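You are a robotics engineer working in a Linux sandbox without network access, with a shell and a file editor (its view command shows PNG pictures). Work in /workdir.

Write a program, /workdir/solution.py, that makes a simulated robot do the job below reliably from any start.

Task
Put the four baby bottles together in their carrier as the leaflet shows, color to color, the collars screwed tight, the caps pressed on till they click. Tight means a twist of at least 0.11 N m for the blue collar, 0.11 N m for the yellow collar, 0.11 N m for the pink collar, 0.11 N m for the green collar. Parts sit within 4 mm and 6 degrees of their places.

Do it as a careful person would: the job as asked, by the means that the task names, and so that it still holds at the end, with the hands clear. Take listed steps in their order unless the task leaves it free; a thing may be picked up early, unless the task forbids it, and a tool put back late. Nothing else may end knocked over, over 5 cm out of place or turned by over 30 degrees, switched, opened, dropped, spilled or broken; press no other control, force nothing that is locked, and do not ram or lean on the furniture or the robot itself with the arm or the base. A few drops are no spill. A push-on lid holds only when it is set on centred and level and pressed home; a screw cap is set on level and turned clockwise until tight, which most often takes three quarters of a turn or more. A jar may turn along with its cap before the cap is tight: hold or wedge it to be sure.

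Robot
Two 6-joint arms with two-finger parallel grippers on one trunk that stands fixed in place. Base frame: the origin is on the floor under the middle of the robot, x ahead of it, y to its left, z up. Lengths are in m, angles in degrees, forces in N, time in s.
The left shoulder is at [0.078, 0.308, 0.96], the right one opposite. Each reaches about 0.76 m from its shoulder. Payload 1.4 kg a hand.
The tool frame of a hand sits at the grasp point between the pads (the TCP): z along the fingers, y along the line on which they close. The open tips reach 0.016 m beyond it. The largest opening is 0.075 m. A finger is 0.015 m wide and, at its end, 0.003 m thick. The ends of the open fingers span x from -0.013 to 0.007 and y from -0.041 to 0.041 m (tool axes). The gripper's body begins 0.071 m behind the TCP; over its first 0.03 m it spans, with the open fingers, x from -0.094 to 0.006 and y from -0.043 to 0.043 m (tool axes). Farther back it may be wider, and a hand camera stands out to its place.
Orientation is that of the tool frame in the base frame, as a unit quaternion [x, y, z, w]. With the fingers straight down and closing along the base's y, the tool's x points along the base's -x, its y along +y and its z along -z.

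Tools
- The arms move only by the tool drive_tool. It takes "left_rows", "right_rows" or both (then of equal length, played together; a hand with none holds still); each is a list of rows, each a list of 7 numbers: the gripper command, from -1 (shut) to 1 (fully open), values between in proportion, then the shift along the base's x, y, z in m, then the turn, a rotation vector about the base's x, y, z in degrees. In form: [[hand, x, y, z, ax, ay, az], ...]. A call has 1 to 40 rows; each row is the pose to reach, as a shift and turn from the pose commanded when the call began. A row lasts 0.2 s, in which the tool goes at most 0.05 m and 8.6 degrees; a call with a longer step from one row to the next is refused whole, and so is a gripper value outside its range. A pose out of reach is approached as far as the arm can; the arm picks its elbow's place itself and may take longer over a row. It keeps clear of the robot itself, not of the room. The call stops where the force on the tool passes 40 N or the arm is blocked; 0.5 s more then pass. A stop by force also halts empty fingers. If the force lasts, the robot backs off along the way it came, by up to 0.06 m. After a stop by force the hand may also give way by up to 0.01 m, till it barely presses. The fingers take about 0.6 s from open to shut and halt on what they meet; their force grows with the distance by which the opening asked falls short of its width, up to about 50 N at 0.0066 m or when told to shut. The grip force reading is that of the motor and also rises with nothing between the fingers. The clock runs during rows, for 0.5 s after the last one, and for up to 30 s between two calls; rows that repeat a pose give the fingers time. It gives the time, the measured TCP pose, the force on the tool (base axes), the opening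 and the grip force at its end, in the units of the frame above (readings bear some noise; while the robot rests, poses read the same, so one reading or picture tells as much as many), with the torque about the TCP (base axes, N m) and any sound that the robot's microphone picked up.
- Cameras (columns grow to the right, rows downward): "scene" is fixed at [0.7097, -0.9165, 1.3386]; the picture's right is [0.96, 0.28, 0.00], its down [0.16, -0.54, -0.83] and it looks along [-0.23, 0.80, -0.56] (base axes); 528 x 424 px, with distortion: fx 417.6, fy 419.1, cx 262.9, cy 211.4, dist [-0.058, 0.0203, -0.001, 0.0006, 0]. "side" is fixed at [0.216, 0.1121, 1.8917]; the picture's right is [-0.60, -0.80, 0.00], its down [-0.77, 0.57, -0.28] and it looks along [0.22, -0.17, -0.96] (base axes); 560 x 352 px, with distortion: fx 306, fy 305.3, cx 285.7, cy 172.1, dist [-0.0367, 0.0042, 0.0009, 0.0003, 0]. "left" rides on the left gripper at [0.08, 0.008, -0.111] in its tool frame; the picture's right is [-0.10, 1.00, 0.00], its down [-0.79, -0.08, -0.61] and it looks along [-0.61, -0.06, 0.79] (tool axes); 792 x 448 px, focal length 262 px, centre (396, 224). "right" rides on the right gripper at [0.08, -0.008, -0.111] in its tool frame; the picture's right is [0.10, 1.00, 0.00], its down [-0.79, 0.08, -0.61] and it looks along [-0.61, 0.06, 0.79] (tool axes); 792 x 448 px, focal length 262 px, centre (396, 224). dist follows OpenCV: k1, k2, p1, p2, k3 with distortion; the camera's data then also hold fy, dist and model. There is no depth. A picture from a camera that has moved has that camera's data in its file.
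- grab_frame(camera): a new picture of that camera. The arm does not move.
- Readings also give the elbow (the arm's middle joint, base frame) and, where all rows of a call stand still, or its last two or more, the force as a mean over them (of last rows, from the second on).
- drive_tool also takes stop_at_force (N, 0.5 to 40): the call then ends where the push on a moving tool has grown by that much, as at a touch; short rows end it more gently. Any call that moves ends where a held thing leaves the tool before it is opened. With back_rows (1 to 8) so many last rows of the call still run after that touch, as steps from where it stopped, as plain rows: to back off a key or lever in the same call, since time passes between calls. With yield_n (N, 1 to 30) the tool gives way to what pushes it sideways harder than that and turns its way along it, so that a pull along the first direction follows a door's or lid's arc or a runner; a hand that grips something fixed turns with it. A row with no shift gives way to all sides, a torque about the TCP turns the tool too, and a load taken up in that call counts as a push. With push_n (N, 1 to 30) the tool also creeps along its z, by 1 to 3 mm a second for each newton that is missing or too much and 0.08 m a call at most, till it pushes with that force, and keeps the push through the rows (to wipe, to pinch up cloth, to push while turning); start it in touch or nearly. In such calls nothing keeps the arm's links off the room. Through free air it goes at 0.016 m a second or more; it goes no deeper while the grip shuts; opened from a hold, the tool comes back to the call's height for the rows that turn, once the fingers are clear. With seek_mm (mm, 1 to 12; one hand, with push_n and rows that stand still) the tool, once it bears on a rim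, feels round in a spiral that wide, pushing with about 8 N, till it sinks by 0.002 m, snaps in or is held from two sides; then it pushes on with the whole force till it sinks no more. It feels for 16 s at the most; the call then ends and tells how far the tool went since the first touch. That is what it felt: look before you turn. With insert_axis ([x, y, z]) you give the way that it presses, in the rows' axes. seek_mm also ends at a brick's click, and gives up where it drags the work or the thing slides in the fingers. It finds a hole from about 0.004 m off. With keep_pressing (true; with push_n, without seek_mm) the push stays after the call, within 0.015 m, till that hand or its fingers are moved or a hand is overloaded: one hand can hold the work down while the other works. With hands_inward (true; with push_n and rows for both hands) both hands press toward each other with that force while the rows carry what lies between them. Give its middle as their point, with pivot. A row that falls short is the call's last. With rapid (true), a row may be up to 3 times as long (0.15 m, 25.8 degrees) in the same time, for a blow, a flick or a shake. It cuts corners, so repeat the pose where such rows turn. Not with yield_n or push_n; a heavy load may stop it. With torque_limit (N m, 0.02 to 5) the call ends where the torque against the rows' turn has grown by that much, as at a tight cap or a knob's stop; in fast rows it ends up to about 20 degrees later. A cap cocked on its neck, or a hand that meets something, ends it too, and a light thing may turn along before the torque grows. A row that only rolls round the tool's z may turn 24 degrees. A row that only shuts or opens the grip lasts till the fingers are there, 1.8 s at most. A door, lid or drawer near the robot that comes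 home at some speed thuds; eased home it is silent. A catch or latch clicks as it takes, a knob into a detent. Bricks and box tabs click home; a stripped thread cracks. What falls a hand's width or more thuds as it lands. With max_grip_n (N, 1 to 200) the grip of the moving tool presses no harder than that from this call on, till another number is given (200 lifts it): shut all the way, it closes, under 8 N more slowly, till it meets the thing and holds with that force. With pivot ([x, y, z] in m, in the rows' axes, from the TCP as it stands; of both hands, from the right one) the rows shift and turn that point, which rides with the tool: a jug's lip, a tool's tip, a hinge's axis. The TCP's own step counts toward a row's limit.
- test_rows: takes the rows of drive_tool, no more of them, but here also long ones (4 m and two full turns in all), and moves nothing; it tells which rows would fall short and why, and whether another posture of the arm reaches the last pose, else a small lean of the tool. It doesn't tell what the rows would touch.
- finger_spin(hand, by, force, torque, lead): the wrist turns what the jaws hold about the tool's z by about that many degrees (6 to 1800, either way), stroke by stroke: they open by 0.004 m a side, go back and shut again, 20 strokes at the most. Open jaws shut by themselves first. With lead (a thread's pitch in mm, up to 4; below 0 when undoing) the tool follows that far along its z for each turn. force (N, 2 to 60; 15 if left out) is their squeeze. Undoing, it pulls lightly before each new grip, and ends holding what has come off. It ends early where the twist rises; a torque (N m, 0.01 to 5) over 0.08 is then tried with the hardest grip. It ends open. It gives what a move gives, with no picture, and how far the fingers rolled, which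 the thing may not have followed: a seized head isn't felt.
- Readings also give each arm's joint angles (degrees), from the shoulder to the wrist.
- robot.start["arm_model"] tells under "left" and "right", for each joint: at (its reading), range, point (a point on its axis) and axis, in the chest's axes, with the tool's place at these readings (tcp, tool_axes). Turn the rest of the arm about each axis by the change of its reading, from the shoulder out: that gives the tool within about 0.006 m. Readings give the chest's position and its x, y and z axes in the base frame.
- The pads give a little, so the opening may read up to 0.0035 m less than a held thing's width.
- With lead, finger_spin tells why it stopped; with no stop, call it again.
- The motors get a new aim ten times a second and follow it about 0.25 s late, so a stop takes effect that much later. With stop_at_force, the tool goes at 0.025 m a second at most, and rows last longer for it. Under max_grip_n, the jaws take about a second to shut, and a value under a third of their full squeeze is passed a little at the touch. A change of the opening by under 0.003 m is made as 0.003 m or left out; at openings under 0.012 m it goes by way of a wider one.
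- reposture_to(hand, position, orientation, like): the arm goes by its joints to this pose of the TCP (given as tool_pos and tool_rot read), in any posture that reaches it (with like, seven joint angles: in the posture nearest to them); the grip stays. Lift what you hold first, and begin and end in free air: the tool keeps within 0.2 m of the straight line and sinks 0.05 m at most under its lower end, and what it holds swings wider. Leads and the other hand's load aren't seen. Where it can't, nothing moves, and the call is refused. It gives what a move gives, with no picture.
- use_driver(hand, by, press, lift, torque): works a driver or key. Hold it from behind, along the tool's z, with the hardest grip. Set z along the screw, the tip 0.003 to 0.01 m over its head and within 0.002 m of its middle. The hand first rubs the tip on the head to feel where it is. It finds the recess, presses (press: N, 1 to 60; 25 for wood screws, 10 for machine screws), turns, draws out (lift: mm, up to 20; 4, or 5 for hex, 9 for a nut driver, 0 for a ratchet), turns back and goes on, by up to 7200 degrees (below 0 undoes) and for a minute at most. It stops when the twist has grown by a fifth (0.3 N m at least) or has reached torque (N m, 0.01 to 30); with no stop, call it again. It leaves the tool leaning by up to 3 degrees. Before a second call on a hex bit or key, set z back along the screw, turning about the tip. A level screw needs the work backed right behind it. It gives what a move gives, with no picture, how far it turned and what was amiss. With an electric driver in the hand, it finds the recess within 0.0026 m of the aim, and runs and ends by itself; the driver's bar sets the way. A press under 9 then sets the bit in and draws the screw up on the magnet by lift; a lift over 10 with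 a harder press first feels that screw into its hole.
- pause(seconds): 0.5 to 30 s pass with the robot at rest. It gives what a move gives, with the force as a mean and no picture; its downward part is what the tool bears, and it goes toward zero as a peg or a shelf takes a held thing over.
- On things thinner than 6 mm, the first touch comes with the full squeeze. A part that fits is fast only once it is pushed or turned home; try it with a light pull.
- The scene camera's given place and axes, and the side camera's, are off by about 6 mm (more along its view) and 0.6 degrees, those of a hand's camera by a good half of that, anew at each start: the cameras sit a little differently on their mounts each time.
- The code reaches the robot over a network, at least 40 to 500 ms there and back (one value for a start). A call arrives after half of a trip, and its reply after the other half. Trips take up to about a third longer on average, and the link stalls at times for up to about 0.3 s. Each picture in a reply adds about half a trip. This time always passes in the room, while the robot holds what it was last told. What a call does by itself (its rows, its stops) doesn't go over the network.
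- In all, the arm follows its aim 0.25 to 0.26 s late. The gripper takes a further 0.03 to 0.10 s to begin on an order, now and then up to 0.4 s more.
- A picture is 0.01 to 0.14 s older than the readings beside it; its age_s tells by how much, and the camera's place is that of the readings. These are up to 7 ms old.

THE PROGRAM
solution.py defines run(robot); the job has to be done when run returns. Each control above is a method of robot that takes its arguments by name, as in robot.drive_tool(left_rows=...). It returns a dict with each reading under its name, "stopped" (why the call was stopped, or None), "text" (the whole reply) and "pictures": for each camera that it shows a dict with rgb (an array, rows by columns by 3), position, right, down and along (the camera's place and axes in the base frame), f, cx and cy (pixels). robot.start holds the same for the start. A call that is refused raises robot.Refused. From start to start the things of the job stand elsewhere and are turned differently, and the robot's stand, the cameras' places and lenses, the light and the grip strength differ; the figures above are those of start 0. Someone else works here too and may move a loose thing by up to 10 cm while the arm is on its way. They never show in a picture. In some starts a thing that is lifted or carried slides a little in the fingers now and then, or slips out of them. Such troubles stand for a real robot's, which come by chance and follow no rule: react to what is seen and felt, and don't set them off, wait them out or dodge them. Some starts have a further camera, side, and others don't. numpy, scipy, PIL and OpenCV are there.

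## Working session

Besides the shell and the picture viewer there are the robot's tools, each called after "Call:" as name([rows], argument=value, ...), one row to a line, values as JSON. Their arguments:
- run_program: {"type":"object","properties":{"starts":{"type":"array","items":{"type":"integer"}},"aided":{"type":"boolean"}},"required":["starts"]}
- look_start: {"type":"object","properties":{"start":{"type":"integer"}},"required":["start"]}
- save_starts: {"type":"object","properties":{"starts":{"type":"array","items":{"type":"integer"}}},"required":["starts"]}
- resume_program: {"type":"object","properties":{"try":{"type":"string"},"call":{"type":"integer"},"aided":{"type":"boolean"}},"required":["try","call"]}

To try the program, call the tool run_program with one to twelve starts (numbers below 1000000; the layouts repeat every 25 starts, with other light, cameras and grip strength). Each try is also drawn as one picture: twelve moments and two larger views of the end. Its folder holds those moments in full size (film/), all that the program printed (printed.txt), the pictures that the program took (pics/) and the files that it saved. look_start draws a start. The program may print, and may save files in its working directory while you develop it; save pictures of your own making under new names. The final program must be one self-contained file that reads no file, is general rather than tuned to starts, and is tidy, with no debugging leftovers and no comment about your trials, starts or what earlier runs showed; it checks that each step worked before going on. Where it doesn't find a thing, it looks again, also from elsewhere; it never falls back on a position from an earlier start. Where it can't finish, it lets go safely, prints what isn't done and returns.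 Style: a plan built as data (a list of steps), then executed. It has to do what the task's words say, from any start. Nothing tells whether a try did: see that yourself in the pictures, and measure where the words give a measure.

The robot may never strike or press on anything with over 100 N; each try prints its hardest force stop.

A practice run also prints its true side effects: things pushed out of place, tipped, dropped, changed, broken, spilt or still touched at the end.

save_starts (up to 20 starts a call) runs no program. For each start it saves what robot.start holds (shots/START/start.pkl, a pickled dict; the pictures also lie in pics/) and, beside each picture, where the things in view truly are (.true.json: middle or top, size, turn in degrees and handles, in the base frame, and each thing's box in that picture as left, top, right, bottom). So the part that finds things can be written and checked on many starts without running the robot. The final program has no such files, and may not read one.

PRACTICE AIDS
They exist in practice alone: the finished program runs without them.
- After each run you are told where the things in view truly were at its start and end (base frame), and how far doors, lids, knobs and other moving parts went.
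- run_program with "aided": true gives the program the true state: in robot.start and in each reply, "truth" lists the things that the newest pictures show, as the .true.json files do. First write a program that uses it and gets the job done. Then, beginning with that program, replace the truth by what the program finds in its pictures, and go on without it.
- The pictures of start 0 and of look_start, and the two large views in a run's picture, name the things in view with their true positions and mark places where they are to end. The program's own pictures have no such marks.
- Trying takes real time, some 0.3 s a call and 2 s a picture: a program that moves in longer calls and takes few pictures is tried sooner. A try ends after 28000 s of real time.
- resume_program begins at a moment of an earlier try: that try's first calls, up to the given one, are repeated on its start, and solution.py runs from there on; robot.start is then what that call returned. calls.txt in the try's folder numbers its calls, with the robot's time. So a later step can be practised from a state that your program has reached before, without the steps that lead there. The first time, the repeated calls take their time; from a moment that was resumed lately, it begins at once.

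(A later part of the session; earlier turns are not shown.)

Call:
run_program(starts=[112,113,114,115,117,118,119,120], aided=true)

```text
start 112: the program ran to its end; ended at 1893 s after 966 calls; force stops 0; side effects: bottle nipple3 on the floor; picture: runs/028_start112/film.png
truly, at the start (base frame, m): bottle carrier middle [0.44, 0.1, 0.758], turned -90.0 degrees; blue baby bottle middle [0.349, 0.506, 0.808], turned -141.0 degrees; vent tube middle [0.488, 0.312, 0.756], turned -36.0 degrees; bottle nipple middle [0.319, -0.116, 0.77], turned -55.0 degrees; yellow baby bottle middle [0.664, 0.428, 0.767], turned 89.0 degrees; vent tube middle [0.392, 0.299, 0.757], turned -123.0 degrees; bottle nipple middle [0.385, -0.142, 0.77], turned 93.0 degrees; pink baby bottle middle [0.46, 0.497, 0.808], turned -80.0 degrees; vent tube middle [0.444, 0.423, 0.761], turned 47.0 degrees; bottle nipple middle [0.465, -0.138, 0.77], turned 93.0 degrees; green baby bottle middle [0.375, 0.415, 0.808], turned -65.0 degrees; vent tube middle [0.281, 0.437, 0.761], turned -19.0 degrees; bottle nipple middle [0.531, 0.023, 0.761], turned 164.0 degrees; blue collar middle [0.469, -0.22, 0.758], turned 93.0 degrees; blue bottle cap middle [0.415, -0.294, 0.774], turned -81.0 degrees; yellow collar middle [0.309, -0.227, 0.758], turned 93.0 degrees
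truly, at the end (base frame, m): bottle carrier middle [0.476, 0.024, 0.758], turned -84.0 degrees; blue baby bottle middle [0.462, 0.146, 0.809], turned -80.0 degrees; vent tube middle [0.488, -0.03, 0.829], turned 107.0 degrees; bottle nipple middle [0.462, 0.146, 0.891], turned 119.0 degrees; yellow baby bottle middle [0.472, 0.065, 0.809], turned 76.0 degrees; vent tube middle [0.488, -0.098, 0.825], turned 36.0 degrees; bottle nipple middle [0.494, -0.043, 0.893], turned 154.0 degrees; pink baby bottle middle [0.485, -0.026, 0.814], turned -114.0 degrees; vent tube middle [0.462, 0.146, 0.825], turned 175.0 degrees; bottle nipple middle [0.472, 0.065, 0.891], turned -80.0 degrees; green baby bottle middle [0.489, -0.098, 0.809], turned 133.0 degrees; vent tube middle [0.472, 0.065, 0.825], turned -67.0 degrees; bottle nipple middle [-0.146, -0.15, 0.057], turned -56.0 degrees; blue collar middle [0.462, 0.146, 0.867], turned -74.0 degrees; blue bottle cap middle [0.417, -0.336, 0.774], turned -84.0 degrees; yellow collar middle [0.472, 0.064, 0.867], turned -108.0 degrees
655 p137 Could not screw the green collar: the green collar does not sit right.
734 p171 Could not put the pink tube: the tube or the carrier is not to be seen.
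792 p199 Could not put the pink bottle: the bottle or the carrier is not to be seen.
850 p227 Could not put the pink bottle: the bottle or the carrier is not to be seen.
908 p255 Could not put the pink bottle: the bottle or the carrier is not to be seen.
966 p283 Could not put the pink bottle: the bottle or the carrier is not to be seen.
calls 966 t1893 cpu 595

start 113: the program ran to its end; ended at 1507 s after 742 calls; force stops 0; side effects: none; picture: runs/028_start113/film.png
truly, at the start (base frame, m): bottle carrier middle [0.489, 0.05, 0.758], turned 89.0 degrees; blue baby bottle middle [0.273, 0.472, 0.808], turned 113.0 degrees; vent tube middle [0.565, 0.259, 0.755], turned 160.0 degrees; bottle nipple middle [0.252, -0.413, 0.761], turned -83.0 degrees; yellow baby bottle middle [0.566, 0.36, 0.808], turned 43.0 degrees; vent tube middle [0.365, 0.301, 0.761], turned 118.0 degrees; bottle nipple middle [0.395, -0.182, 0.77], turned 55.0 degrees; pink baby bottle middle [0.386, 0.386, 0.808], turned 42.0 degrees; vent tube middle [0.244, 0.368, 0.757], turned 124.0 degrees; bottle nipple middle [0.31, -0.163, 0.77], turned 95.0 degrees; green baby bottle middle [0.316, 0.575, 0.767], turned -177.0 degrees; vent tube middle [0.473, 0.298, 0.76], turned 179.0 degrees; bottle nipple middle [0.513, -0.155, 0.77], turned 45.0 degrees; blue collar middle [0.458, -0.41, 0.749], turned 89.0 degrees; blue bottle cap middle [0.352, -0.408, 0.77], turned -5.0 degrees; yellow collar middle [0.303, -0.243, 0.758], turned 152.0 degrees
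truly, at the end (base frame, m): bottle carrier middle [0.348, 0.054, 0.758], turned 107.0 degrees; blue baby bottle middle [0.383, -0.064, 0.809], turned -167.0 degrees; vent tube middle [0.335, 0.093, 0.825], turned 113.0 degrees; bottle nipple middle [0.312, 0.173, 0.891], turned -151.0 degrees; yellow baby bottle middle [0.361, 0.016, 0.809], turned 157.0 degrees; vent tube middle [0.361, 0.015, 0.825], turned -106.0 degrees; bottle nipple middle [0.384, -0.064, 0.891], turned -115.0 degrees; pink baby bottle middle [0.336, 0.094, 0.809], turned 108.0 degrees; vent tube middle [0.384, -0.064, 0.825], turned -162.0 degrees; bottle nipple middle [0.36, 0.016, 0.891], turned -97.0 degrees; green baby bottle middle [0.312, 0.172, 0.809], turned -131.0 degrees; vent tube middle [0.312, 0.173, 0.825], turned -77.0 degrees; bottle nipple middle [0.335, 0.093, 0.891], turned -118.0 degrees; blue collar middle [0.383, -0.064, 0.867], turned -17.0 degrees; blue bottle cap middle [0.383, -0.064, 0.895], turned 108.0 degrees; yellow collar middle [0.361, 0.016, 0.867], turned -42.0 degrees
60 p27 Could not fetch the carrier: the carrier cannot be brought within reach.
60 p27 Could not fetch the carrier: the carrier cannot be brought within reach.
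60 p27 Could not fetch the carrier: the carrier cannot be brought within reach.
174 p58 Could not put the yellow tube: the teal tube does not show in the fingers as it should.
742 p183 All four bottles are put together.
calls 742 t1506 cpu 1143

start 114: the program ran to its end; ended at 1646 s after 769 calls; force stops 0; side effects: none; picture: runs/028_start114/film.png
truly, at the start (base frame, m): bottle carrier middle [0.363, -0.094, 0.758], turned 3.0 degrees; blue baby bottle middle [0.22, 0.317, 0.808], turned 58.0 degrees; vent tube middle [0.303, 0.113, 0.756], turned -27.0 degrees; bottle nipple middle [0.245, -0.333, 0.77], turned 90.0 degrees; yellow baby bottle middle [0.431, 0.207, 0.808], turned -131.0 degrees; vent tube middle [0.354, 0.114, 0.756], turned 6.0 degrees; bottle nipple middle [0.31, -0.345, 0.77], turned -123.0 degrees; pink baby bottle middle [0.381, 0.317, 0.808], turned -12.0 degrees; vent tube middle [0.215, 0.24, 0.756], turned -85.0 degrees; bottle nipple middle [0.379, -0.32, 0.77], turned -61.0 degrees; green baby bottle middle [0.298, 0.238, 0.808], turned -102.0 degrees; vent tube middle [0.488, 0.136, 0.806], turned 89.0 degrees; bottle nipple middle [0.46, -0.279, 0.766], turned 75.0 degrees; blue collar middle [0.405, -0.415, 0.758], turned 90.0 degrees; blue bottle cap middle [0.325, -0.497, 0.774], turned 90.0 degrees; yellow collar middle [0.2, -0.416, 0.757], turned -45.0 degrees
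truly, at the end (base frame, m): bottle carrier middle [0.364, -0.1, 0.758], turned -39.0 degrees; blue baby bottle middle [0.267, -0.022, 0.809], turned 31.0 degrees; vent tube middle [0.46, -0.177, 0.825], turned 162.0 degrees; bottle nipple middle [0.395, -0.125, 0.891], turned 154.0 degrees; yellow baby bottle middle [0.333, -0.074, 0.809], turned -169.0 degrees; vent tube middle [0.396, -0.125, 0.825], turned -27.0 degrees; bottle nipple middle [0.334, -0.072, 0.891], turned -72.0 degrees; pink baby bottle middle [0.396, -0.124, 0.809], turned -65.0 degrees; vent tube middle [0.334, -0.073, 0.825], turned 111.0 degrees; bottle nipple middle [0.268, -0.022, 0.891], turned -9.0 degrees; green baby bottle middle [0.46, -0.176, 0.809], turned -117.0 degrees; vent tube middle [0.268, -0.021, 0.825], turned 51.0 degrees; bottle nipple middle [0.372, 0.044, 0.761], turned 131.0 degrees; blue collar middle [0.405, -0.415, 0.758], turned 90.0 degrees; blue bottle cap middle [0.325, -0.497, 0.774], turned 90.0 degrees; yellow collar middle [0.2, -0.416, 0.757], turned -45.0 degrees
173 p57 Could not put the yellow tube: stopped in row 3 (left hand): the held thing left the tool; the commanded pose is now the measured one.
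274 p96 Could not put the yellow tube: no grasp brings the tube to its seat.
274 p96 Could not put the yellow tube: no grasp brings the tube to its seat.
274 p96 Could not put the yellow tube: no grasp brings the tube to its seat.
274 p96 Could not put the yellow tube: no grasp brings the tube to its seat.
380 p121 Could not put the pink nipple: the beige nipple does not go onto its seat.
477 p155 Could not put the green nipple: the beige nipple does not go onto its seat.
568 p190 Could not put the green nipple: the beige nipple does not show in the fingers as it should.
665 p224 Could not put the green nipple: the beige nipple does not go onto its seat.
762 p258 Could not put the green nipple: the beige nipple does not go onto its seat.
calls 769 t1646 cpu 177

start 115: the program ran to its end; ended at 1920 s after 812 calls; force stops 0; side effects: none; picture: runs/028_start115/film.png
truly, at the start (base frame, m): bottle carrier middle [0.401, 0.007, 0.758], turned -18.0 degrees; blue baby bottle middle [0.279, 0.411, 0.808], turned 25.0 degrees; vent tube middle [0.26, 0.294, 0.757], turned 114.0 degrees; bottle nipple middle [0.242, -0.179, 0.767], turned -153.0 degrees; yellow baby bottle middle [0.519, 0.335, 0.808], turned -93.0 degrees; vent tube middle [0.255, 0.155, 0.752], turned 45.0 degrees; bottle nipple middle [0.382, -0.156, 0.77], turned -22.0 degrees; pink baby bottle middle [0.433, 0.423, 0.808], turned 31.0 degrees; vent tube middle [0.45, 0.328, 0.761], turned -176.0 degrees; bottle nipple middle [0.539, -0.417, 0.761], turned 31.0 degrees; green baby bottle middle [0.359, 0.312, 0.808], turned -172.0 degrees; vent tube middle [0.37, 0.382, 0.761], turned -100.0 degrees; bottle nipple middle [0.583, -0.179, 0.767], turned 34.0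 degrees; blue collar middle [0.45, -0.259, 0.758], turned 88.0 degrees; blue bottle cap middle [0.368, -0.339, 0.774], turned 88.0 degrees; yellow collar middle [0.29, -0.255, 0.758], turned 88.0 degrees
truly, at the end (base frame, m): bottle carrier middle [0.355, 0.039, 0.758], turned 54.0 degrees; blue baby bottle middle [0.283, -0.061, 0.809], turned 98.0 degrees; vent tube middle [0.33, 0.006, 0.825], turned -156.0 degrees; bottle nipple middle [0.428, 0.138, 0.891], turned 101.0 degrees; yellow baby bottle middle [0.33, 0.006, 0.809], turned 35.0 degrees; vent tube middle [0.428, 0.138, 0.825], turned 3.0 degrees; bottle nipple middle [0.284, -0.061, 0.891], turned 160.0 degrees; pink baby bottle middle [0.379, 0.072, 0.809], turned 147.0 degrees; vent tube middle [0.284, -0.061, 0.825], turned -157.0 degrees; bottle nipple middle [0.331, 0.006, 0.891], turned -125.0 degrees; green baby bottle middle [0.428, 0.138, 0.809], turned -37.0 degrees; vent tube middle [0.379, 0.071, 0.825], turned -131.0 degrees; bottle nipple middle [0.38, 0.071, 0.891], turned -161.0 degrees; blue collar middle [0.283, -0.061, 0.867], turned -36.0 degrees; blue bottle cap middle [0.282, -0.061, 0.897], turned 144.0 degrees; yellow collar middle [0.33, 0.006, 0.867], turned -96.0 degrees
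345 p102 Could not put the green nipple: the beige nipple does not go onto its seat.
350 p102 Could not recover: stopped in row 5 (left hand): the held thing left the tool; the commanded pose is now the measured one.
812 p193 All four bottles are put together.
calls 812 t1920 cpu 138

start 117: the program ran to its end; ended at 1589 s after 813 calls; force stops 0; side effects: none; picture: runs/028_start117/film.png
truly, at the start (base frame, m): bottle carrier middle [0.334, 0.089, 0.758], turned -155.0 degrees; blue baby bottle middle [0.244, 0.378, 0.808], turned 85.0 degrees; vent tube middle [0.411, 0.409, 0.761], turned -3.0 degrees; bottle nipple middle [0.31, -0.152, 0.77], turned -5.0 degrees; yellow baby bottle middle [0.477, 0.366, 0.808], turned -97.0 degrees; vent tube middle [0.375, 0.245, 0.756], turned -157.0 degrees; bottle nipple middle [0.324, -0.208, 0.77], turned 101.0 degrees; pink baby bottle middle [0.35, 0.463, 0.808], turned -87.0 degrees; vent tube middle [0.207, 0.302, 0.757], turned 122.0 degrees; bottle nipple middle [0.405, -0.183, 0.77], turned 90.0 degrees; green baby bottle middle [0.237, 0.457, 0.808], turned -9.0 degrees; vent tube middle [0.516, 0.271, 0.756], turned 115.0 degrees; bottle nipple middle [0.486, -0.074, 0.761], turned -91.0 degrees; blue collar middle [0.422, -0.296, 0.758], turned 50.0 degrees; blue bottle cap middle [0.325, -0.347, 0.774], turned 90.0 degrees; yellow collar middle [0.2, -0.249, 0.757], turned -1.0 degrees
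truly, at the end (base frame, m): bottle carrier middle [0.341, 0.039, 0.758], turned -71.0 degrees; blue baby bottle middle [0.3, 0.156, 0.809], turned -134.0 degrees; vent tube middle [0.329, 0.079, 0.825], turned -65.0 degrees; bottle nipple middle [0.3, 0.156, 0.891], turned 179.0 degrees; yellow baby bottle middle [0.328, 0.079, 0.809], turned 9.0 degrees; vent tube middle [0.3, 0.156, 0.825], turned -82.0 degrees; pink baby bottle middle [0.354, 0.0, 0.809], turned -15.0 degrees; vent tube middle [0.353, 0.0, 0.825], turned -170.0 degrees; bottle nipple middle [0.38, -0.077, 0.891], turned -95.0 degrees; green baby bottle middle [0.381, -0.077, 0.809], turned 57.0 degrees; vent tube middle [0.381, -0.078, 0.825], turned -34.0 degrees; bottle nipple middle [0.329, 0.08, 0.891], turned 84.0 degrees; blue collar middle [0.3, 0.156, 0.867], turned -85.0 degrees; blue bottle cap middle [0.3, 0.156, 0.895], turned -172.0 degrees; yellow collar middle [0.328, 0.079, 0.867], turned -50.0 degrees; yellow bottle cap middle [0.329, 0.079, 0.897], turned -94.0 degrees
209 p69 Could not put the green tube: the fingers did not get hold of the teal tube.
276 p98 Could not put the green tube: the fingers did not get hold of the teal tube.
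813 p214 All four bottles are put together.
calls 813 t1589 cpu 143

start 118: the program ran to its end; ended at 1580 s after 837 calls; force stops 0; side effects: none; picture: runs/028_start118/film.png
truly, at the start (base frame, m): bottle carrier middle [0.422, 0.0, 0.758], turned -168.0 degrees; blue baby bottle middle [0.279, 0.584, 0.766], turned 0.0 degrees; vent tube middle [0.473, 0.257, 0.756], turned -170.0 degrees; bottle nipple middle [0.327, -0.158, 0.77], turned -2.0 degrees; yellow baby bottle middle [0.52, 0.365, 0.808], turned -95.0 degrees; vent tube middle [0.308, 0.258, 0.756], turned -19.0 degrees; bottle nipple middle [0.427, -0.193, 0.77], turned 68.0 degrees; pink baby bottle middle [0.449, 0.435, 0.808], turned 5.0 degrees; vent tube middle [0.407, 0.23, 0.756], turned -140.0 degrees; bottle nipple middle [0.472, -0.412, 0.761], turned -179.0 degrees; green baby bottle middle [0.266, 0.359, 0.808], turned 29.0 degrees; vent tube middle [0.379, 0.369, 0.761], turned -101.0 degrees; bottle nipple middle [0.719, -0.232, 0.761], turned -44.0 degrees; blue collar middle [0.455, -0.265, 0.758], turned 90.0 degrees; blue bottle cap middle [0.336, -0.375, 0.774], turned -100.0 degrees; yellow collar middle [0.247, -0.276, 0.756], turned 134.0 degrees
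truly, at the end (base frame, m): bottle carrier middle [0.34, 0.029, 0.758], turned 120.0 degrees; blue baby bottle middle [0.4, -0.077, 0.809], turned 17.0 degrees; vent tube middle [0.4, -0.077, 0.825], turned -41.0 degrees; yellow baby bottle middle [0.359, -0.006, 0.809], turned 10.0 degrees; vent tube middle [0.277, 0.137, 0.825], turned 173.0 degrees; bottle nipple middle [0.32, 0.066, 0.891], turned -64.0 degrees; pink baby bottle middle [0.319, 0.066, 0.809], turned 79.0 degrees; vent tube middle [0.36, -0.006, 0.825], turned -3.0 degrees; bottle nipple middle [0.4, -0.077, 0.891], turned 33.0 degrees; green baby bottle middle [0.278, 0.137, 0.809], turned -148.0 degrees; vent tube middle [0.32, 0.066, 0.825], turned 173.0 degrees; bottle nipple middle [0.277, 0.137, 0.891], turned -89.0 degrees; blue collar middle [0.4, -0.077, 0.867], turned -90.0 degrees; blue bottle cap middle [0.4, -0.077, 0.895], turned -54.0 degrees; yellow collar middle [0.359, -0.006, 0.867], turned 87.0 degrees; yellow bottle cap middle [0.359, -0.006, 0.895], turned 121.0 degrees
88 p35 Could not put the blue bottle: the white carrier is not where it was.
297 p103 Could not put the green tube: stopped in row 8 (left hand): the held thing left the tool; the commanded pose is now the measured one.
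837 p219 All four bottles are put together.
calls 837 t1580 cpu 142

start 119: the program ran to its end; ended at 1305 s after 601 calls; force stops 0; side effects: none; picture: runs/028_start119/film.png
truly, at the start (base frame, m): bottle carrier middle [0.517, -0.098, 0.758], turned -95.0 degrees; blue baby bottle middle [0.381, 0.217, 0.808], turned -46.0 degrees; vent tube middle [0.383, 0.336, 0.756], turned -168.0 degrees; bottle nipple middle [0.352, -0.355, 0.77], turned 19.0 degrees; yellow baby bottle middle [0.642, 0.211, 0.808], turned 125.0 degrees; vent tube middle [0.476, 0.121, 0.761], turned -106.0 degrees; bottle nipple middle [0.421, -0.319, 0.77], turned 95.0 degrees; pink baby bottle middle [0.56, 0.297, 0.808], turned -80.0 degrees; vent tube middle [0.342, 0.09, 0.757], turned 158.0 degrees; bottle nipple middle [0.539, -0.329, 0.77], turned 91.0 degrees; green baby bottle middle [0.47, 0.424, 0.767], turned -179.0 degrees; vent tube middle [0.712, 0.093, 0.752], turned 25.0 degrees; bottle nipple middle [0.702, -0.352, 0.761], turned 89.0 degrees; blue collar middle [0.541, -0.411, 0.758], turned 91.0 degrees; blue bottle cap middle [0.463, -0.495, 0.774], turned 91.0 degrees; yellow collar middle [0.371, -0.43, 0.758], turned -17.0 degrees
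truly, at the end (base frame, m): bottle carrier middle [0.388, -0.092, 0.758], turned -101.0 degrees; blue baby bottle middle [0.411, 0.03, 0.809], turned 73.0 degrees; vent tube middle [0.411, 0.03, 0.825], turned -146.0 degrees; bottle nipple middle [0.411, 0.03, 0.891], turned -121.0 degrees; yellow baby bottle middle [0.395, -0.053, 0.809], turned -137.0 degrees; vent tube middle [0.38, -0.134, 0.825], turned -68.0 degrees; bottle nipple middle [0.395, -0.053, 0.891], turned -60.0 degrees; pink baby bottle middle [0.38, -0.134, 0.809], turned 3.0 degrees; vent tube middle [0.395, -0.053, 0.825], turned -160.0 degrees; bottle nipple middle [0.38, -0.134, 0.891], turned -87.0 degrees; green baby bottle middle [0.365, -0.214, 0.809], turned 119.0 degrees; vent tube middle [0.712, 0.093, 0.752], turned 25.0 degrees; bottle nipple middle [0.702, -0.352, 0.761], turned 89.0 degrees; blue collar middle [0.411, 0.03, 0.867], turned -51.0 degrees; blue bottle cap middle [0.411, 0.03, 0.897], turned 151.0 degrees; yellow collar middle [0.395, -0.053, 0.867], turned -154.0 degrees
62 p28 Could not fetch the carrier: the white carrier is not where it was.
271 p98 Could not put the green tube: no grasp brings the tube to its seat.
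271 p98 Could not put the green tube: no grasp brings the tube to its seat.
271 p98 Could not put the green tube: no grasp brings the tube to its seat.
271 p98 Could not put the green tube: no grasp brings the tube to its seat.
271 p98 Could not put the green tube: no grasp brings the tube to its seat.
271 p98 Could not put the green tube: no grasp brings the tube to its seat.
271 p98 Could not put the green tube: no grasp brings the tube to its seat.
271 p98 Could not put the green tube: no grasp brings the tube to its seat.
271 p98 Could not put the green tube: no grasp brings the tube to its seat.
601 p156 Not done: put the green tube; put the green nipple; put the green collar; screw the green collar; put the green cap; press the green cap.
calls 601 t1304 cpu 124

start 120: the program ran to its end; ended at 1534 s after 768 calls; force stops 0; side effects: none; picture: runs/028_start120/film.png
truly, at the start (base frame, m): bottle carrier middle [0.351, 0.001, 0.758], turned -168.0 degrees; blue baby bottle middle [0.239, 0.349, 0.808], turned 38.0 degrees; vent tube middle [0.22, 0.233, 0.756], turned -104.0 degrees; bottle nipple middle [0.262, -0.185, 0.77], turned -93.0 degrees; yellow baby bottle middle [0.608, 0.334, 0.767], turned -85.0 degrees; vent tube middle [0.33, 0.26, 0.806], turned 93.0 degrees; bottle nipple middle [0.345, -0.155, 0.77], turned 115.0 degrees; pink baby bottle middle [0.405, 0.421, 0.808], turned -77.0 degrees; vent tube middle [0.322, 0.432, 0.758], turned -19.0 degrees; bottle nipple middle [0.384, -0.26, 0.77], turned -173.0 degrees; green baby bottle middle [0.416, 0.307, 0.808], turned 44.0 degrees; vent tube middle [0.212, 0.466, 0.757], turned 57.0 degrees; bottle nipple middle [0.452, -0.205, 0.77], turned -175.0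 degrees; blue collar middle [0.452, -0.269, 0.758], turned -6.0 degrees; blue bottle cap middle [0.295, -0.405, 0.77], turned -33.0 degrees; yellow collar middle [0.245, -0.265, 0.758], turned 90.0 degrees
truly, at the end (base frame, m): bottle carrier middle [0.356, 0.022, 0.758], turned -132.0 degrees; blue baby bottle middle [0.437, 0.114, 0.809], turned 153.0 degrees; vent tube middle [0.272, -0.071, 0.825], turned 29.0 degrees; bottle nipple middle [0.384, 0.053, 0.891], turned 40.0 degrees; yellow baby bottle middle [0.384, 0.053, 0.809], turned 19.0 degrees; vent tube middle [0.438, 0.114, 0.825], turned -146.0 degrees; bottle nipple middle [0.439, 0.114, 0.891], turned -111.0 degrees; pink baby bottle middle [0.329, -0.008, 0.809], turned 14.0 degrees; vent tube middle [0.328, -0.007, 0.825], turned 166.0 degrees; bottle nipple middle [0.327, -0.007, 0.891], turned 12.0 degrees; green baby bottle middle [0.273, -0.071, 0.809], turned 177.0 degrees; vent tube middle [0.384, 0.054, 0.825], turned -171.0 degrees; bottle nipple middle [0.272, -0.071, 0.891], turned 45.0 degrees; blue collar middle [0.437, 0.114, 0.867], turned 163.0 degrees; blue bottle cap middle [0.437, 0.114, 0.895], turned 73.0 degrees; yellow collar middle [0.384, 0.053, 0.867], turned 18.0 degrees
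221 p72 Could not put the green tube: no grasp brings the tube to its seat.
221 p72 Could not put the green tube: no grasp brings the tube to its seat.
221 p72 Could not put the green tube: no grasp brings the tube to its seat.
221 p72 Could not put the green tube: no grasp brings the tube to its seat.
590 p130 Could not put the blue cap: the blue cap is not where it was.
768 p189 All four bottles are put together.
calls 768 t1534 cpu 180
```

```bash
cd /workdir; for s in 112 113 114 115 117 118 119 120; do stat -c '%y %n' runs/028_start$s/detail.txt | cut -c12-19,36-; done; for s in 115 119; do echo == $s; sed -n '/CKPT put cap blue/,/CKPT put cap yellow/p' runs/028_start$s/detail.txt | cut -c1-170 | tail -n +8; done; echo == 117;  sed -n '/CKPT put cap yellow/,/CKPT put cap pink/p' runs/028_start117/detail.txt | cut -c1-170 | tail -n +8; grep -h "heard" runs/028*/detail.txt | cut -d'#' -f3 | sort | uniq -c
```

```text
00:02:07 runs/028_start112/detail.txt
00:00:21 runs/028_start113/detail.txt
23:39:25 runs/028_start114/detail.txt
23:50:27 runs/028_start115/detail.txt
23:40:59 runs/028_start117/detail.txt
23:38:56 runs/028_start118/detail.txt
23:30:30 runs/028_start119/detail.txt
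23:41:12 runs/028_start120/detail.txt
== 115
703 t1678 p166    hold blue cap s0.65 n69 p0.90 d[ 0.1  0.1 -0.1] a0.1 T[ 0.6  1.8 -3.1] tilt 1/1
703 t1678 p166    sight blue bottle s0.66 n176 p0.95 d[ 1.4  0.9 -0.3] a0.3 T[-1.2  0.   1.6] tilt 0/0
705 t1681 p167    hold blue cap s0.73 n73 p0.89 d[ 1.5 -0.1 -1.9] a0.3 T[-0.2  0.1 -1.9] tilt 1/1
705 t1681 p167    sight blue bottle s0.74 n135 p0.98 d[ 0.4 -0.3  0. ] a0.1 T[-0.8 -0.3  1.7] tilt 0/0
708 t1688 p167    slid miss[-0.1  0.7  0.1] F[2.2 1.8 4.3]
709 t1690 p167    ## heard: snap
711 t1692 p168    sight blue bottle s0.68 n117 p0.98 d[-1.  -0.5  0.3] a0.2 T[-1.8 -0.8  1.9] tilt 0/0
711 t1692 p168    sits blue cap True s0.75 n108 miss[-0.5  0.3 -1.6] a1.1 T[-1.5 -0.7 -1.5] tilt 1/0
711 t1692 p168 CKPT put cap yellow
== 119
530 t1158 p137    hold blue cap s0.73 n68 p0.91 d[-0.2  0.1  0.1] a0.1 T[-0.2  2.8 -2.4] tilt 0/1
530 t1158 p137    sight blue bottle s0.65 n258 p1.00 d[-0.4  1.3 -1. ] a0.3 T[-1.2  0.8 -0.3] tilt 0/0
532 t1161 p138    hold blue cap s0.76 n69 p0.92 d[ 1.2 -0.1 -1.3] a0.2 T[-1.5  1.3 -1.5] tilt 0/0
532 t1161 p138    sight blue bottle s0.69 n153 p1.01 d[-0.6 -0.2  0.1] a0.2 T[-1.8  0.5 -0.2] tilt 0/0
535 t1167 p138    slid miss[0.7 0.8 1.7] F[0.3 0.2 2.9]
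536 t1168 p138    ## heard: snap
538 t1170 p139    sight blue bottle s0.69 n125 p1.01 d[ 1.2  0.1 -0. ] a0.1 T[-0.6  0.7 -0.3] tilt 0/0
538 t1170 p139    sits blue cap True s0.70 n100 miss[ 0.6 -1.3  0.6] a0.5 T[-2.2  0.5 -1.5] tilt 1/0
538 t1170 p139 CKPT put cap yellow
== 117
745 t1470 p195    hold yellow cap s0.70 n67 p0.86 d[-1.1 -0.2  1.4] a1.3
745 t1470 p195    sight yellow bottle s0.62 n272 p0.92 d[-1.  -0.5 -0.5] a0.2 T[-2.1 -1.   2.2] tilt 0/0
747 t1473 p196    hold yellow cap s0.70 n70 p0.90 d[ 1.2 -0.2 -1.3] a0.4
747 t1473 p196    sight yellow bottle s0.67 n124 p1.00 d[ 1.1 -0.3  0.1] a0.1 T[-1.  -1.3  2.3] tilt 0/0
750 t1478 p196    slid miss[1.8 1.5 0.4] F[1.2 0.9 3.1]
751 t1480 p196    ## heard: snap
753 t1482 p197    sight yellow bottle s0.63 n124 p0.97 d[-0.3  0.5 -0.3] a0.2 T[-1.2 -0.8  2. ] tilt 0/0
753 t1482 p197    sits yellow cap True s0.71 n101 miss[ 0.2  0.1 -0.5] a0.7
753 t1482 p197 CKPT put cap pink
     23  heard: snap
      1  heard: thud | stopped in row 8 (left hand): the held thing left the tool; the commanded pose is now the measured one
      1  heard: thud, thud, thud
```

```bash
cd /workdir; grep -h -B1 "heard: snap" runs/028*/detail.txt | grep -v "^--" | paste - - | awk '{print $4,$5}' | cut -c1-12 | sort | uniq -c | sort -rn | head -0; for s in 113 115 117 118 119 120; do grep -A1 "heard: snap" runs/028_start$s/detail.txt | grep -v "^--\|heard" | awk '{printf "%s ",$4}'; echo; done; grep -n "CKPT\|!!\|##" runs/028_start112/detail.txt | cut -d: -f2- | cut -c1-120 | head -36 | paste - - | cut -c1-200
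```

```text
bear bear bear bear 
sight bear bear bear 
bear sight bear bear 
bear bear bear bear 
sight bear bear 
bear bear bear bear 
60 t84 p27 CKPT fetch carrier 	75 t143 p31 CKPT put bottle blue
95 t178 p36 CKPT put bottle yellow	129 t242 p45 CKPT put bottle pink
148 t274 p50 CKPT put bottle green	166 t303 p55 CKPT put tube blue
186 t339 p61 CKPT put tube yellow	204 t374 p66 CKPT put tube pink
225 t412 p73 CKPT put tube green	262 t484 p83 CKPT put nipple blue
279 t511 p88 CKPT put nipple yellow	297 t538 p93 CKPT put nipple pink
314 t565 p98 CKPT put nipple green	344 t619 p106 CKPT put collar blue
363 t651 p111 CKPT screw collar blue	409 t768 p113 CKPT put collar yellow
428 t800 p118 CKPT screw collar yellow	474 t917 p120 CKPT put collar pink
492 t946 p125 CKPT screw collar pink	506 t978 p126    ## heard: thud, thud, thud
547 t1083 p127 CKPT put collar green	567 t1116 p132 CKPT screw collar green
629 t1274 p133    ## the right forearm leant on something, up to 4 N	655 t1330 p137 !! Could not screw the green collar: the green collar does not sit right.
713 t1413 p165 CKPT put bottle green	734 t1483 p171 CKPT put tube pink
734 t1483 p171 !! Could not put the pink tube: the tube or the carrier is not to be seen.	792 t1567 p199 CKPT put bottle pink
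792 t1567 p199 !! Could not put the pink bottle: the bottle or the carrier is not to be seen.	850 t1676 p227 CKPT put bottle pink
850 t1676 p227 !! Could not put the pink bottle: the bottle or the carrier is not to be seen.	908 t1784 p255 CKPT put bottle pink
908 t1784 p255 !! Could not put the pink bottle: the bottle or the carrier is not to be seen.	966 t1893 p283 CKPT put bottle pink
966 t1893 p283 !! Could not put the pink bottle: the bottle or the carrier is not to be seen.	
```

View /workdir/runs/028_start112/film.png

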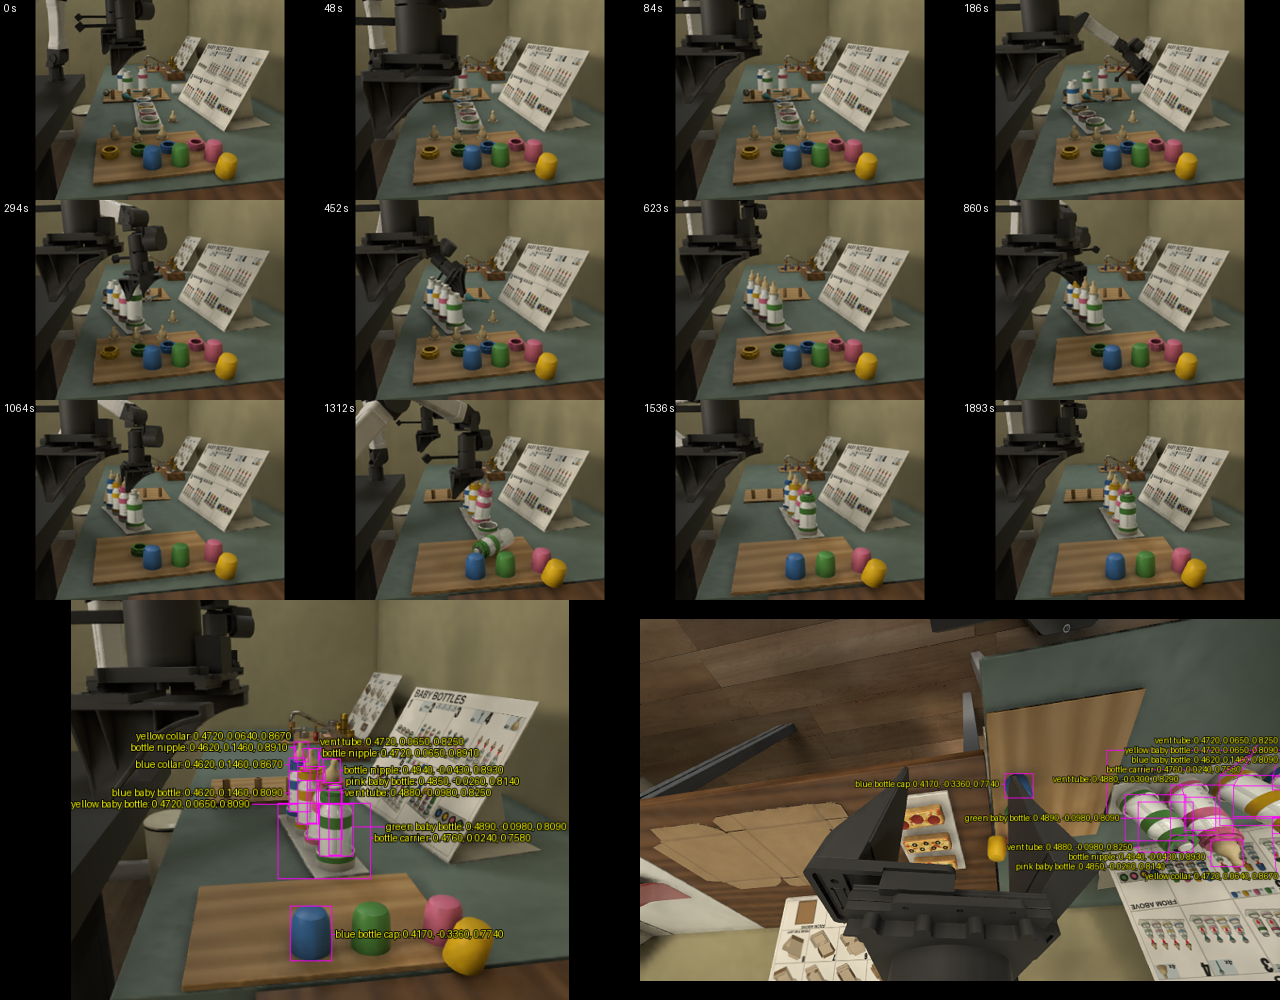

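```bash
cd /workdir; sed -n '/CKPT screw collar pink/,/CKPT put bottle green/p' runs/028_start112/detail.txt | cut -c1-150 | awk 'NR<=24 || (NR>=40 && NR<=86)'
```

```text
492 t946 p125 CKPT screw collar pink
495 t954 p126    sight pink bottle s0.61 n296 p0.76 d[-1.1  1.1  1.5] a0.1 T[-1.1  0.2  1.4] tilt 0/0
498 t962 p126    shut 48.1 f27.4 z873.7
499 t964 p126    bear [ -0.  -0. -20.] F[-1.6  1.1 16. ] Mz0.00 d[-1.1  3.1 -6.7]
500 t966 p126    bear [ -0.  -0. -20.] F[-1.1  0.7 15.3] Mz0.05 d[  1.9   1.5 -10.6]
501 t968 p126    bear [ -0.  -0. -20.] F[-1.8  1.9 15.3] Mz0.10 d[  2.5  -0.3 -11. ]
502 t970 p126    bear [ -0.  -0. -20.] F[ 0.2  0.6 16.2] Mz0.06 d[  2.1  -2.  -11.2]
503 t973 p126    bear [ -0.  -0. -20.] F[ 2.5 -1.5 15.7] Mz0.06 d[  1.2  -4.2 -11.2]
504 t975 p126    bear [ -0.  -0. -20.] F[ 3.7 -4.  15.8] Mz0.18 d[ -2.5  -5.6 -15.7]
505 t977 p126    bear [ -0.  -0. -20.] F[ 3.4 -2.4 13.9] Mz0.12 d[ -4.4  -3.1 -15.7]
506 t978 p126    ## heard: thud, thud, thud
506 t978 p126    bear [ -0.  -0. -20.] F[ 2.7 -2.8 15.3] Mz0.12 d[ -5.   -1.7 -16. ]
507 t980 p126    bear [-0. -0. -0.] F[ 0.  -0.6 -3.1] Mz0.01 d[ -3.1  -1.6 -11.4]
511 t992 p126    shut 47.3 f27.6 z876.3
512 t993 p126    bear [ -0.  -0. -20.] F[ 0.8 -0.1 18.8] Mz-0.03 d[-2.1  1.5 -3.8]
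513 t995 p126    bear [ -0.  -0. -20.] F[-0.9  1.4 18.6] Mz0.07 d[-0.2  0.4 -4.2]
514 t1000 p126    bear [ -0.  -0. -20.] F[ 0.8 -1.7 19.4] Mz0.06 d[-1.1 -3.3 -4.3]
515 t1004 p126    bear [ -0.  -0. -20.] F[ 1.4 -2.9 18.9] Mz0.08 d[-3.5 -1.4 -5.4]
516 t1005 p126    bear [-0. -0. -0.] F[-1.4  1.7 -0.3] Mz-0.01 d[-2.  -1.4 -3. ]
520 t1017 p126    shut 47.7 f26.4 z877.1
521 t1018 p126    bear [ -0.  -0. -20.] F[ 0.3 -1.  18. ] Mz0.04 d[-1.3  1.5 -4.7]
522 t1023 p126    bear [ -0.  -0. -20.] F[ 0.4 -1.2 17.9] Mz0.03 d[ 0.4 -2.6 -6.2]
523 t1028 p126    bear [ -0.  -0. -20.] F[ 2.2 -3.6 18.2] Mz0.02 d[-3.4 -1.1 -7.1]
524 t1029 p126    bear [-0. -0. -0.] F[-2.1  1.2 -0.5] Mz-0.02 d[-1.2 -0.3 -5. ]
547 t1083 p127 CKPT put collar green
547 t1083 p127   take green collar right cost0.0 w49 lean7 at[ 387.7 -224.1  758.4] tilt0 lane[ 0.  0. 32.] open65
550 t1091 p128    sight green collar s0.57 n196 p0.66 d[ 0.7  1.5 -0.7] a0.1
553 t1096 p128    slid miss[-2.6 -0.7 -1.3] F[-1.4 -0.2  1.1]
555 t1100 p128    shut 47.1 f15.3 z772.9
557 t1101 p129    hold green collar s0.56 n184 p0.80 d[-0.7 -0.4  0.2] a1.8
557 t1101 p129   lay green collar at[386.6 -39.2 862.2]
559 t1105 p130    hold green collar s0.54 n182 p0.93 d[ 0.1  0.1 -0.2] a0.6
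559 t1105 p130    sight green bottle s0.50 n239 p0.98 d[-1.3  0.8  0. ] a0.2 T[-1.5  0.5 -0.9] tilt 0/0 MULTI
561 t1107 p131    hold green collar s0.54 n164 p0.92 d[ 0.   0.  -0.2] a1.5
561 t1107 p131    sight green bottle s0.57 n149 p0.93 d[ 0.5  0.5 -0.2] a0.1 T[-1.   1.  -1.1] tilt 0/0
564 t1113 p131    slid miss[ 0.4 -0.7  4.3] F[2.1 2.7 5.3]
567 t1116 p132    sight green bottle s0.59 n149 p0.87 d[-0.3 -1.5 -1. ] a0.3 T[-1.2  0.5 -2. ] tilt 0/0
567 t1116 p132    sits green collar True s0.65 n155 miss[-0.1  0.5  0.2] a0.9
567 t1116 p132 CKPT screw collar green
569 t1118 p133    sight green bottle s0.58 n300 p0.95 d[ 0.8 -0.4  0.3] a0.1 T[-0.5  0.1 -1.8] tilt 0/0
572 t1127 p133    shut 48.1 f27.6 z874.3
573 t1129 p133    bear [ -0.  -0. -20.] F[ 0.5  1.1 18.8] Mz-0.05 d[-2.  -1.1 -4.5]
574 t1131 p133    bear [ -0.  -0. -20.] F[-1.5 -1.8 17.5] Mz0.05 d[-1.4  0.5 -8.4]
575 t1133 p133    bear [ -0.  -0. -20.] F[-0.8 -2.1 17.5] Mz0.15 d[ -1.7   1.7 -11.7]
576 t1136 p133    bear [ -0.  -0. -20.] F[-4.7 -1.9 16.1] Mz0.68 d[ -2.    5.8 -11.2]
577 t1138 p133    bear [ -0.  -0. -20.] F[ 0.3  3.  13.9] Mz0.15 d[  4.9  11.  -13.5]
578 t1140 p133    bear [ -0.  -0. -20.] F[ 3.8  4.5 14.5] Mz0.15 d[  6.1  11.2 -13.5]
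579 t1142 p133    bear [ -0.  -0. -20.] F[ 3.4  4.9 14.1] Mz0.19 d[  5.1  10.1 -13.3]
580 t1144 p133    bear [ -0.  -0. -20.] F[ 3.2  3.7 14.2] Mz0.11 d[  5.3  10.1 -13.3]
581 t1145 p133    bear [-0. -0. -0.] F[ 1.   1.7 -0.3] Mz0.03 d[ 4.3 10.9 -9.9]
585 t1158 p133    shut 48.5 f28.3 z874.7
586 t1159 p133    bear [ -0.  -0. -20.] F[ 0.5 -0.4 19.2] Mz-0.04 d[-1.7  1.1 -2.9]
587 t1161 p133    bear [ -0.  -0. -20.] F[-0.7 -1.2 22. ] Mz0.06 d[-3.2  2.2 -3.7]
588 t1166 p133    bear [ -0.  -0. -20.] F[ 1.3  2.5 17.2] Mz0.10 d[-4.  15.2 -4.3]
589 t1170 p133    bear [ -0.  -0. -20.] F[ 1.6  2.3 16.6] Mz0.03 d[ 4.5 15.4 -5.3]
590 t1172 p133    bear [-0. -0. -0.] F[-1.6 -0.7  0.6] Mz0.01 d[ 3.3 11.6 -0.1]
594 t1184 p133    shut 48.5 f28.4 z872.2
595 t1185 p133    bear [ -0.  -0. -20.] F[-1.  -1.8 18.3] Mz-0.02 d[-5.5 -0.8 -4.7]
596 t1190 p133    bear [ -0.  -0. -20.] F[-2.7  0.1 16.2] Mz0.16 d[  1.   10.  -12.4]
597 t1195 p133    bear [ -0.  -0. -20.] F[ 2.3  4.7 14. ] Mz0.14 d[ -0.3  11.7 -13.3]
598 t1196 p133    bear [-0. -0. -0.] F[-2.   1.9 -0.4] Mz-0.01 d[ 0.5 12.8 -4.6]
602 t1208 p133    shut 48.3 f27.9 z873.3
603 t1210 p133    bear [ -0.  -0. -20.] F[ 0.2  0.1 16.5] Mz-0.02 d[-1.   8.5 -8.3]
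604 t1216 p133    bear [ -0.  -0. -20.] F[-3.7  0.3 17.7] Mz0.07 d[ -0.4   8.6 -10.2]
605 t1218 p133    bear [ -1.8   5.7 -28. ] F[ 2.3 -1.3 23.1] Mz0.21 d[ -3.7  16.  -14.6]
606 t1220 p133    bear [ -1.8   5.7 -28. ] F[ 1.1  0.  22.2] Mz0.16 d[ -2.2  15.6 -15.1]
607 t1222 p133    bear [ -1.8   5.7 -28. ] F[ 3.  -0.1 21. ] Mz0.14 d[ -3.5  15.1 -16.1]
608 t1223 p133    bear [ -1.8   5.7 -28. ] F[ 4.  -0.5 21.9] Mz0.20 d[ -4.   14.8 -16.4]
609 t1225 p133    bear [-0.  0. -0.] F[ 1.8  2.8 -0.2] Mz0.06 d[-0.5 14.9 -7.3]
613 t1237 p133    shut 48.5 f27.9 z873.7
614 t1239 p133    bear [ -0.  -0. -20.] F[ 1.9  1.2 18.9] Mz0.00 d[-3.   4.  -5.7]
```

```bash
cd /workdir; cat src/d_shapes.py | head -150
```

```text
# ---------------------------------------------------------------- solid shapes

class Lathe:
    """A body of revolution about z. Its section runs from the bottom over the outside to the top,
    as rows of radius, height (mm) and whether that ring shows as an edge."""

    CELL = 0.5 * MM
    RIM = 0.065

    def __init__(self, section):
        section = np.array(section, float)
        self.corners, self.shows = section[:, :2] * MM, section[:, 2] > 0
        self.radius, self.height = self.corners.max(0)
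        self.middle = np.array([0, 0, self.height / 2])
        self.reach = np.hypot(self.radius, self.height / 2)
        steps = np.roll(self.corners, -1, 0) - self.corners
        self.normals = unit(steps[:, ::-1] * [1, -1])
        counts = np.ceil(np.linalg.norm(steps, axis=1) / (3 * MM)).astype(int)
        counts[(self.corners[:, 0] == 0) & (steps[:, 0] == 0)] = 0
        self.face = np.repeat(np.arange(len(steps)), counts)
        share = np.concatenate([(np.arange(n) + 0.5) / max(n, 1) for n in counts])
        self.skin = self.corners[self.face] + share[:, None] * steps[self.face]
        grid = np.stack(np.meshgrid(np.arange(0, self.radius + self.RIM, self.CELL),
                                    np.arange(-self.RIM, self.height + self.RIM, self.CELL),
                                    indexing="ij"), -1)
        offsets, steps = grid[:, :, None] - self.corners[counts > 0], steps[counts > 0]
        along = np.clip((offsets * steps).sum(-1) / (steps ** 2).sum(-1), 0, 1)
        self.field = np.linalg.norm(offsets - along[..., None] * steps, axis=-1).min(-1)
        inside = np.zeros(self.field.shape, np.uint8)
        polygon = (self.corners + [0, self.RIM])[:, ::-1] / self.CELL
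        cv2.fillPoly(inside, [np.round(16 * polygon).astype(np.int32)], 1, shift=4)
        self.field[inside > 0] *= -1

    def distance(self, points):
        i = np.hypot(points[..., 0], points[..., 1]) / self.CELL + 0.5
        j = (points[..., 2] + self.RIM) / self.CELL + 0.5
        rows, columns = self.field.shape
        return self.field[np.minimum(i, rows - 1).astype(int), np.clip(j, 0, columns - 1).astype(int)]

    @staticmethod
    def spun(section, angle):
        """Points of the section, turned about the axis."""
        return np.stack(np.broadcast_arrays(section[..., 0] * np.cos(angle),
                                            section[..., 0] * np.sin(angle), section[..., 1]), -1)

    @cache
    def surface(self, spacing):
        """Points spread over the surface, and their normals."""
        points, normals = [], []
        for k in range(0, len(self.skin), max(1, round(spacing / (3 * MM)))):
            angles = np.linspace(0, 2 * np.pi, int(6.3 * self.skin[k, 0] / spacing) + 2, endpoint=False) + k
            points.append(self.spun(self.skin[k], angles))
            normals.append(self.spun(self.normals[self.face[k]], angles))
        return np.concatenate(points), np.concatenate(normals)

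    def contour(self, eye):
        """Points and directions of the edges and outlines that face an eye."""
        angle = np.linspace(0, 2 * np.pi, 40, endpoint=False)[:, None]
        rings = self.spun(self.corners, angle)
        facing = [((eye - rings) * self.spun(normals, angle)).sum(-1) > 0
                  for normals in (self.normals, np.roll(self.normals, 1, 0))]
        shown = (facing[0] != facing[1]) | (facing[0] & self.shows)
        shown &= (self.corners[:, 0] > 10 * MM) | (np.arange(40)[:, None] % 2 == 0)
        rings = rings[shown & (self.corners[:, 0] > 0)]
        points, directions = [rings], [unit(np.cross(UP, rings))]
        normals = self.normals[self.face]
        cosine = ((self.skin - [0, eye[2]]) * normals).sum(1) / (
            normals[:, 0] * np.hypot(eye[0], eye[1]) + 1e-12)
        limb = np.abs(cosine) < 1
        for side in (-1, 1):
            angle = np.arctan2(eye[1], eye[0]) + side * np.arccos(cosine[limb])
            points.append(self.spun(self.skin[limb], angle))
            directions.append(self.spun(normals[limb, ::-1] * [-1, 1], angle))
        return np.concatenate(points), np.concatenate(directions)


class Tray:
    """A rectangular plate (mm) with a row of like bodies standing on it."""

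    def __init__(self, size, body=None, places=()):
        self.half = np.array(size) * MM / 2
        self.body, self.places = body, np.reshape(places, (-1, 3)) * MM
        self.middle = self.half * UP
        self.reach = np.linalg.norm(self.half)
        corners = np.array([[-1, -1, 2], [1, -1, 2], [1, 1, 2], [-1, 1, 2]]) * self.half
        steps = np.roll(corners, -1, 0) - corners
        counts = (np.linalg.norm(steps, axis=1) / (6 * MM)).astype(int)
        self.rim = np.concatenate([corner + step * (np.arange(n)[:, None] + 0.5) / n
                                   for corner, step, n in zip(corners, steps, counts)])
        self.along = np.repeat(unit(steps), counts, 0)

    def distance(self, points):
        beyond = np.abs(points - self.middle) - self.half
        out = np.linalg.norm(np.maximum(beyond, 0), axis=-1) + np.minimum(beyond.max(-1), 0)
        for place in self.places:
            out = np.minimum(out, self.body.distance(points - place))
        return out

    @cache
    def surface(self, spacing):
        x, y = (np.linspace(-h, h, int(2 * h / spacing) + 2) for h in self.half[:2] - 2 * MM)
        top = np.stack(np.meshgrid(x, y, 2 * self.half[2]), -1).reshape(-1, 3)
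        points, normals = [top, self.rim], [np.tile(UP, (len(top), 1)), np.cross(self.along, UP)]
        for place in self.places:
            more = self.body.surface(min(spacing, 7 * MM))
            points.append(more[0] + place)
            normals.append(more[1])
        return np.concatenate(points), np.concatenate(normals)

    def contour(self, eye):
        near = ((eye - self.rim) * np.cross(self.along, UP)).sum(1) > 0
        points, directions = [self.rim, self.rim[near] * [1, 1, 0]], [self.along, self.along[near]]
        for place in self.places:
            more = self.body.contour(eye - place)
            points.append(more[0] + place)
            directions.append(more[1])
        return np.concatenate(points), np.concatenate(directions)


WELL = Lathe([(27.5, 0, 0), (31.7, 0, 0), (31.7, 17, 1), (31.7, 27, 1), (31.5, 30, 1), (28.5, 30, 1), (27.5, 27, 0)])
SHAPES = {
    "bottle": Lathe([(0, 0, 0), (24.3, 0, 0), (25.9, 1.4, 1), (26.4, 67.6, 1), (26.4, 86.2, 1), (25.7, 90.3, 0),
                     (23.3, 96.4, 0), (18.7, 103.1, 0), (18.5, 117.7, 1), (16.2, 117.7, 1), (16.1, 20, 0), (0, 20, 0)]),
    "tube": Lathe([(0, 0, 0), (3.8, 0, 1), (3.8, 68.3, 0), (8.8, 79.7, 0), (14.3, 91.7, 0), (14.2, 99.2, 0),
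                   (18, 99.3, 1), (18.1, 101.6, 1), (9.8, 101.6, 0), (9.8, 111.8, 1), (8, 114, 1), (0, 114, 0)]),
    "nipple": Lathe([(0, 0, 0), (17.5, 0, 1), (17.8, 2.5, 1), (13.7, 2.6, 1), (13.8, 10.2, 0), (12.5, 17.2, 0),
                     (8.3, 23.5, 0), (5.3, 28.4, 0), (5.3, 37.6, 0), (3.4, 41, 0), (0, 42, 0)]),
    "collar": Lathe([(19.5, 0, 1), (24.4, 0, 1), (24.4, 12.2, 0), (21.4, 13.1, 0), (21.7, 17.1, 0), (21.2, 18.8, 1),
                     (14.3, 18.8, 1), (14.3, 17, 0), (19.5, 17, 0)]),
    "cap": Lathe([(22, 0, 1), (23.8, 0, 1), (23, 20, 0), (21.4, 40, 0), (19.3, 45.4, 0), (17.8, 47.6, 1), (0, 50, 0),
                  (0, 44, 0), (17, 42, 0)]),
    "well": WELL,
    "carrier": Tray((330, 90, 6), WELL, [(x, 0, 6) for x in (-123, -41, 41, 123)]),
    "board": Tray((320, 240, 9)),
    "leaflet": Tray((420, 300, 2)),
    "peg": Lathe([(0, 0, 0), (9, 0, 0), (9, 45, 1), (4.5, 45, 1), (4.5, 2, 0), (0, 2, 0)]),
}
PEG_PLACES = shift(np.array([-113, -38, 38, 113]) * MM, -74 * MM, 9 * MM)
PARTS = ("bottle", "tube", "nipple", "collar", "cap")


@dataclass(eq=False)
class Thing:
    """A part or a piece of the workplace, with its pose (origin at the middle of its foot)."""
    kind: str
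    colour: str
    pose: np.ndarray = None
    worth: float = 0.0
```

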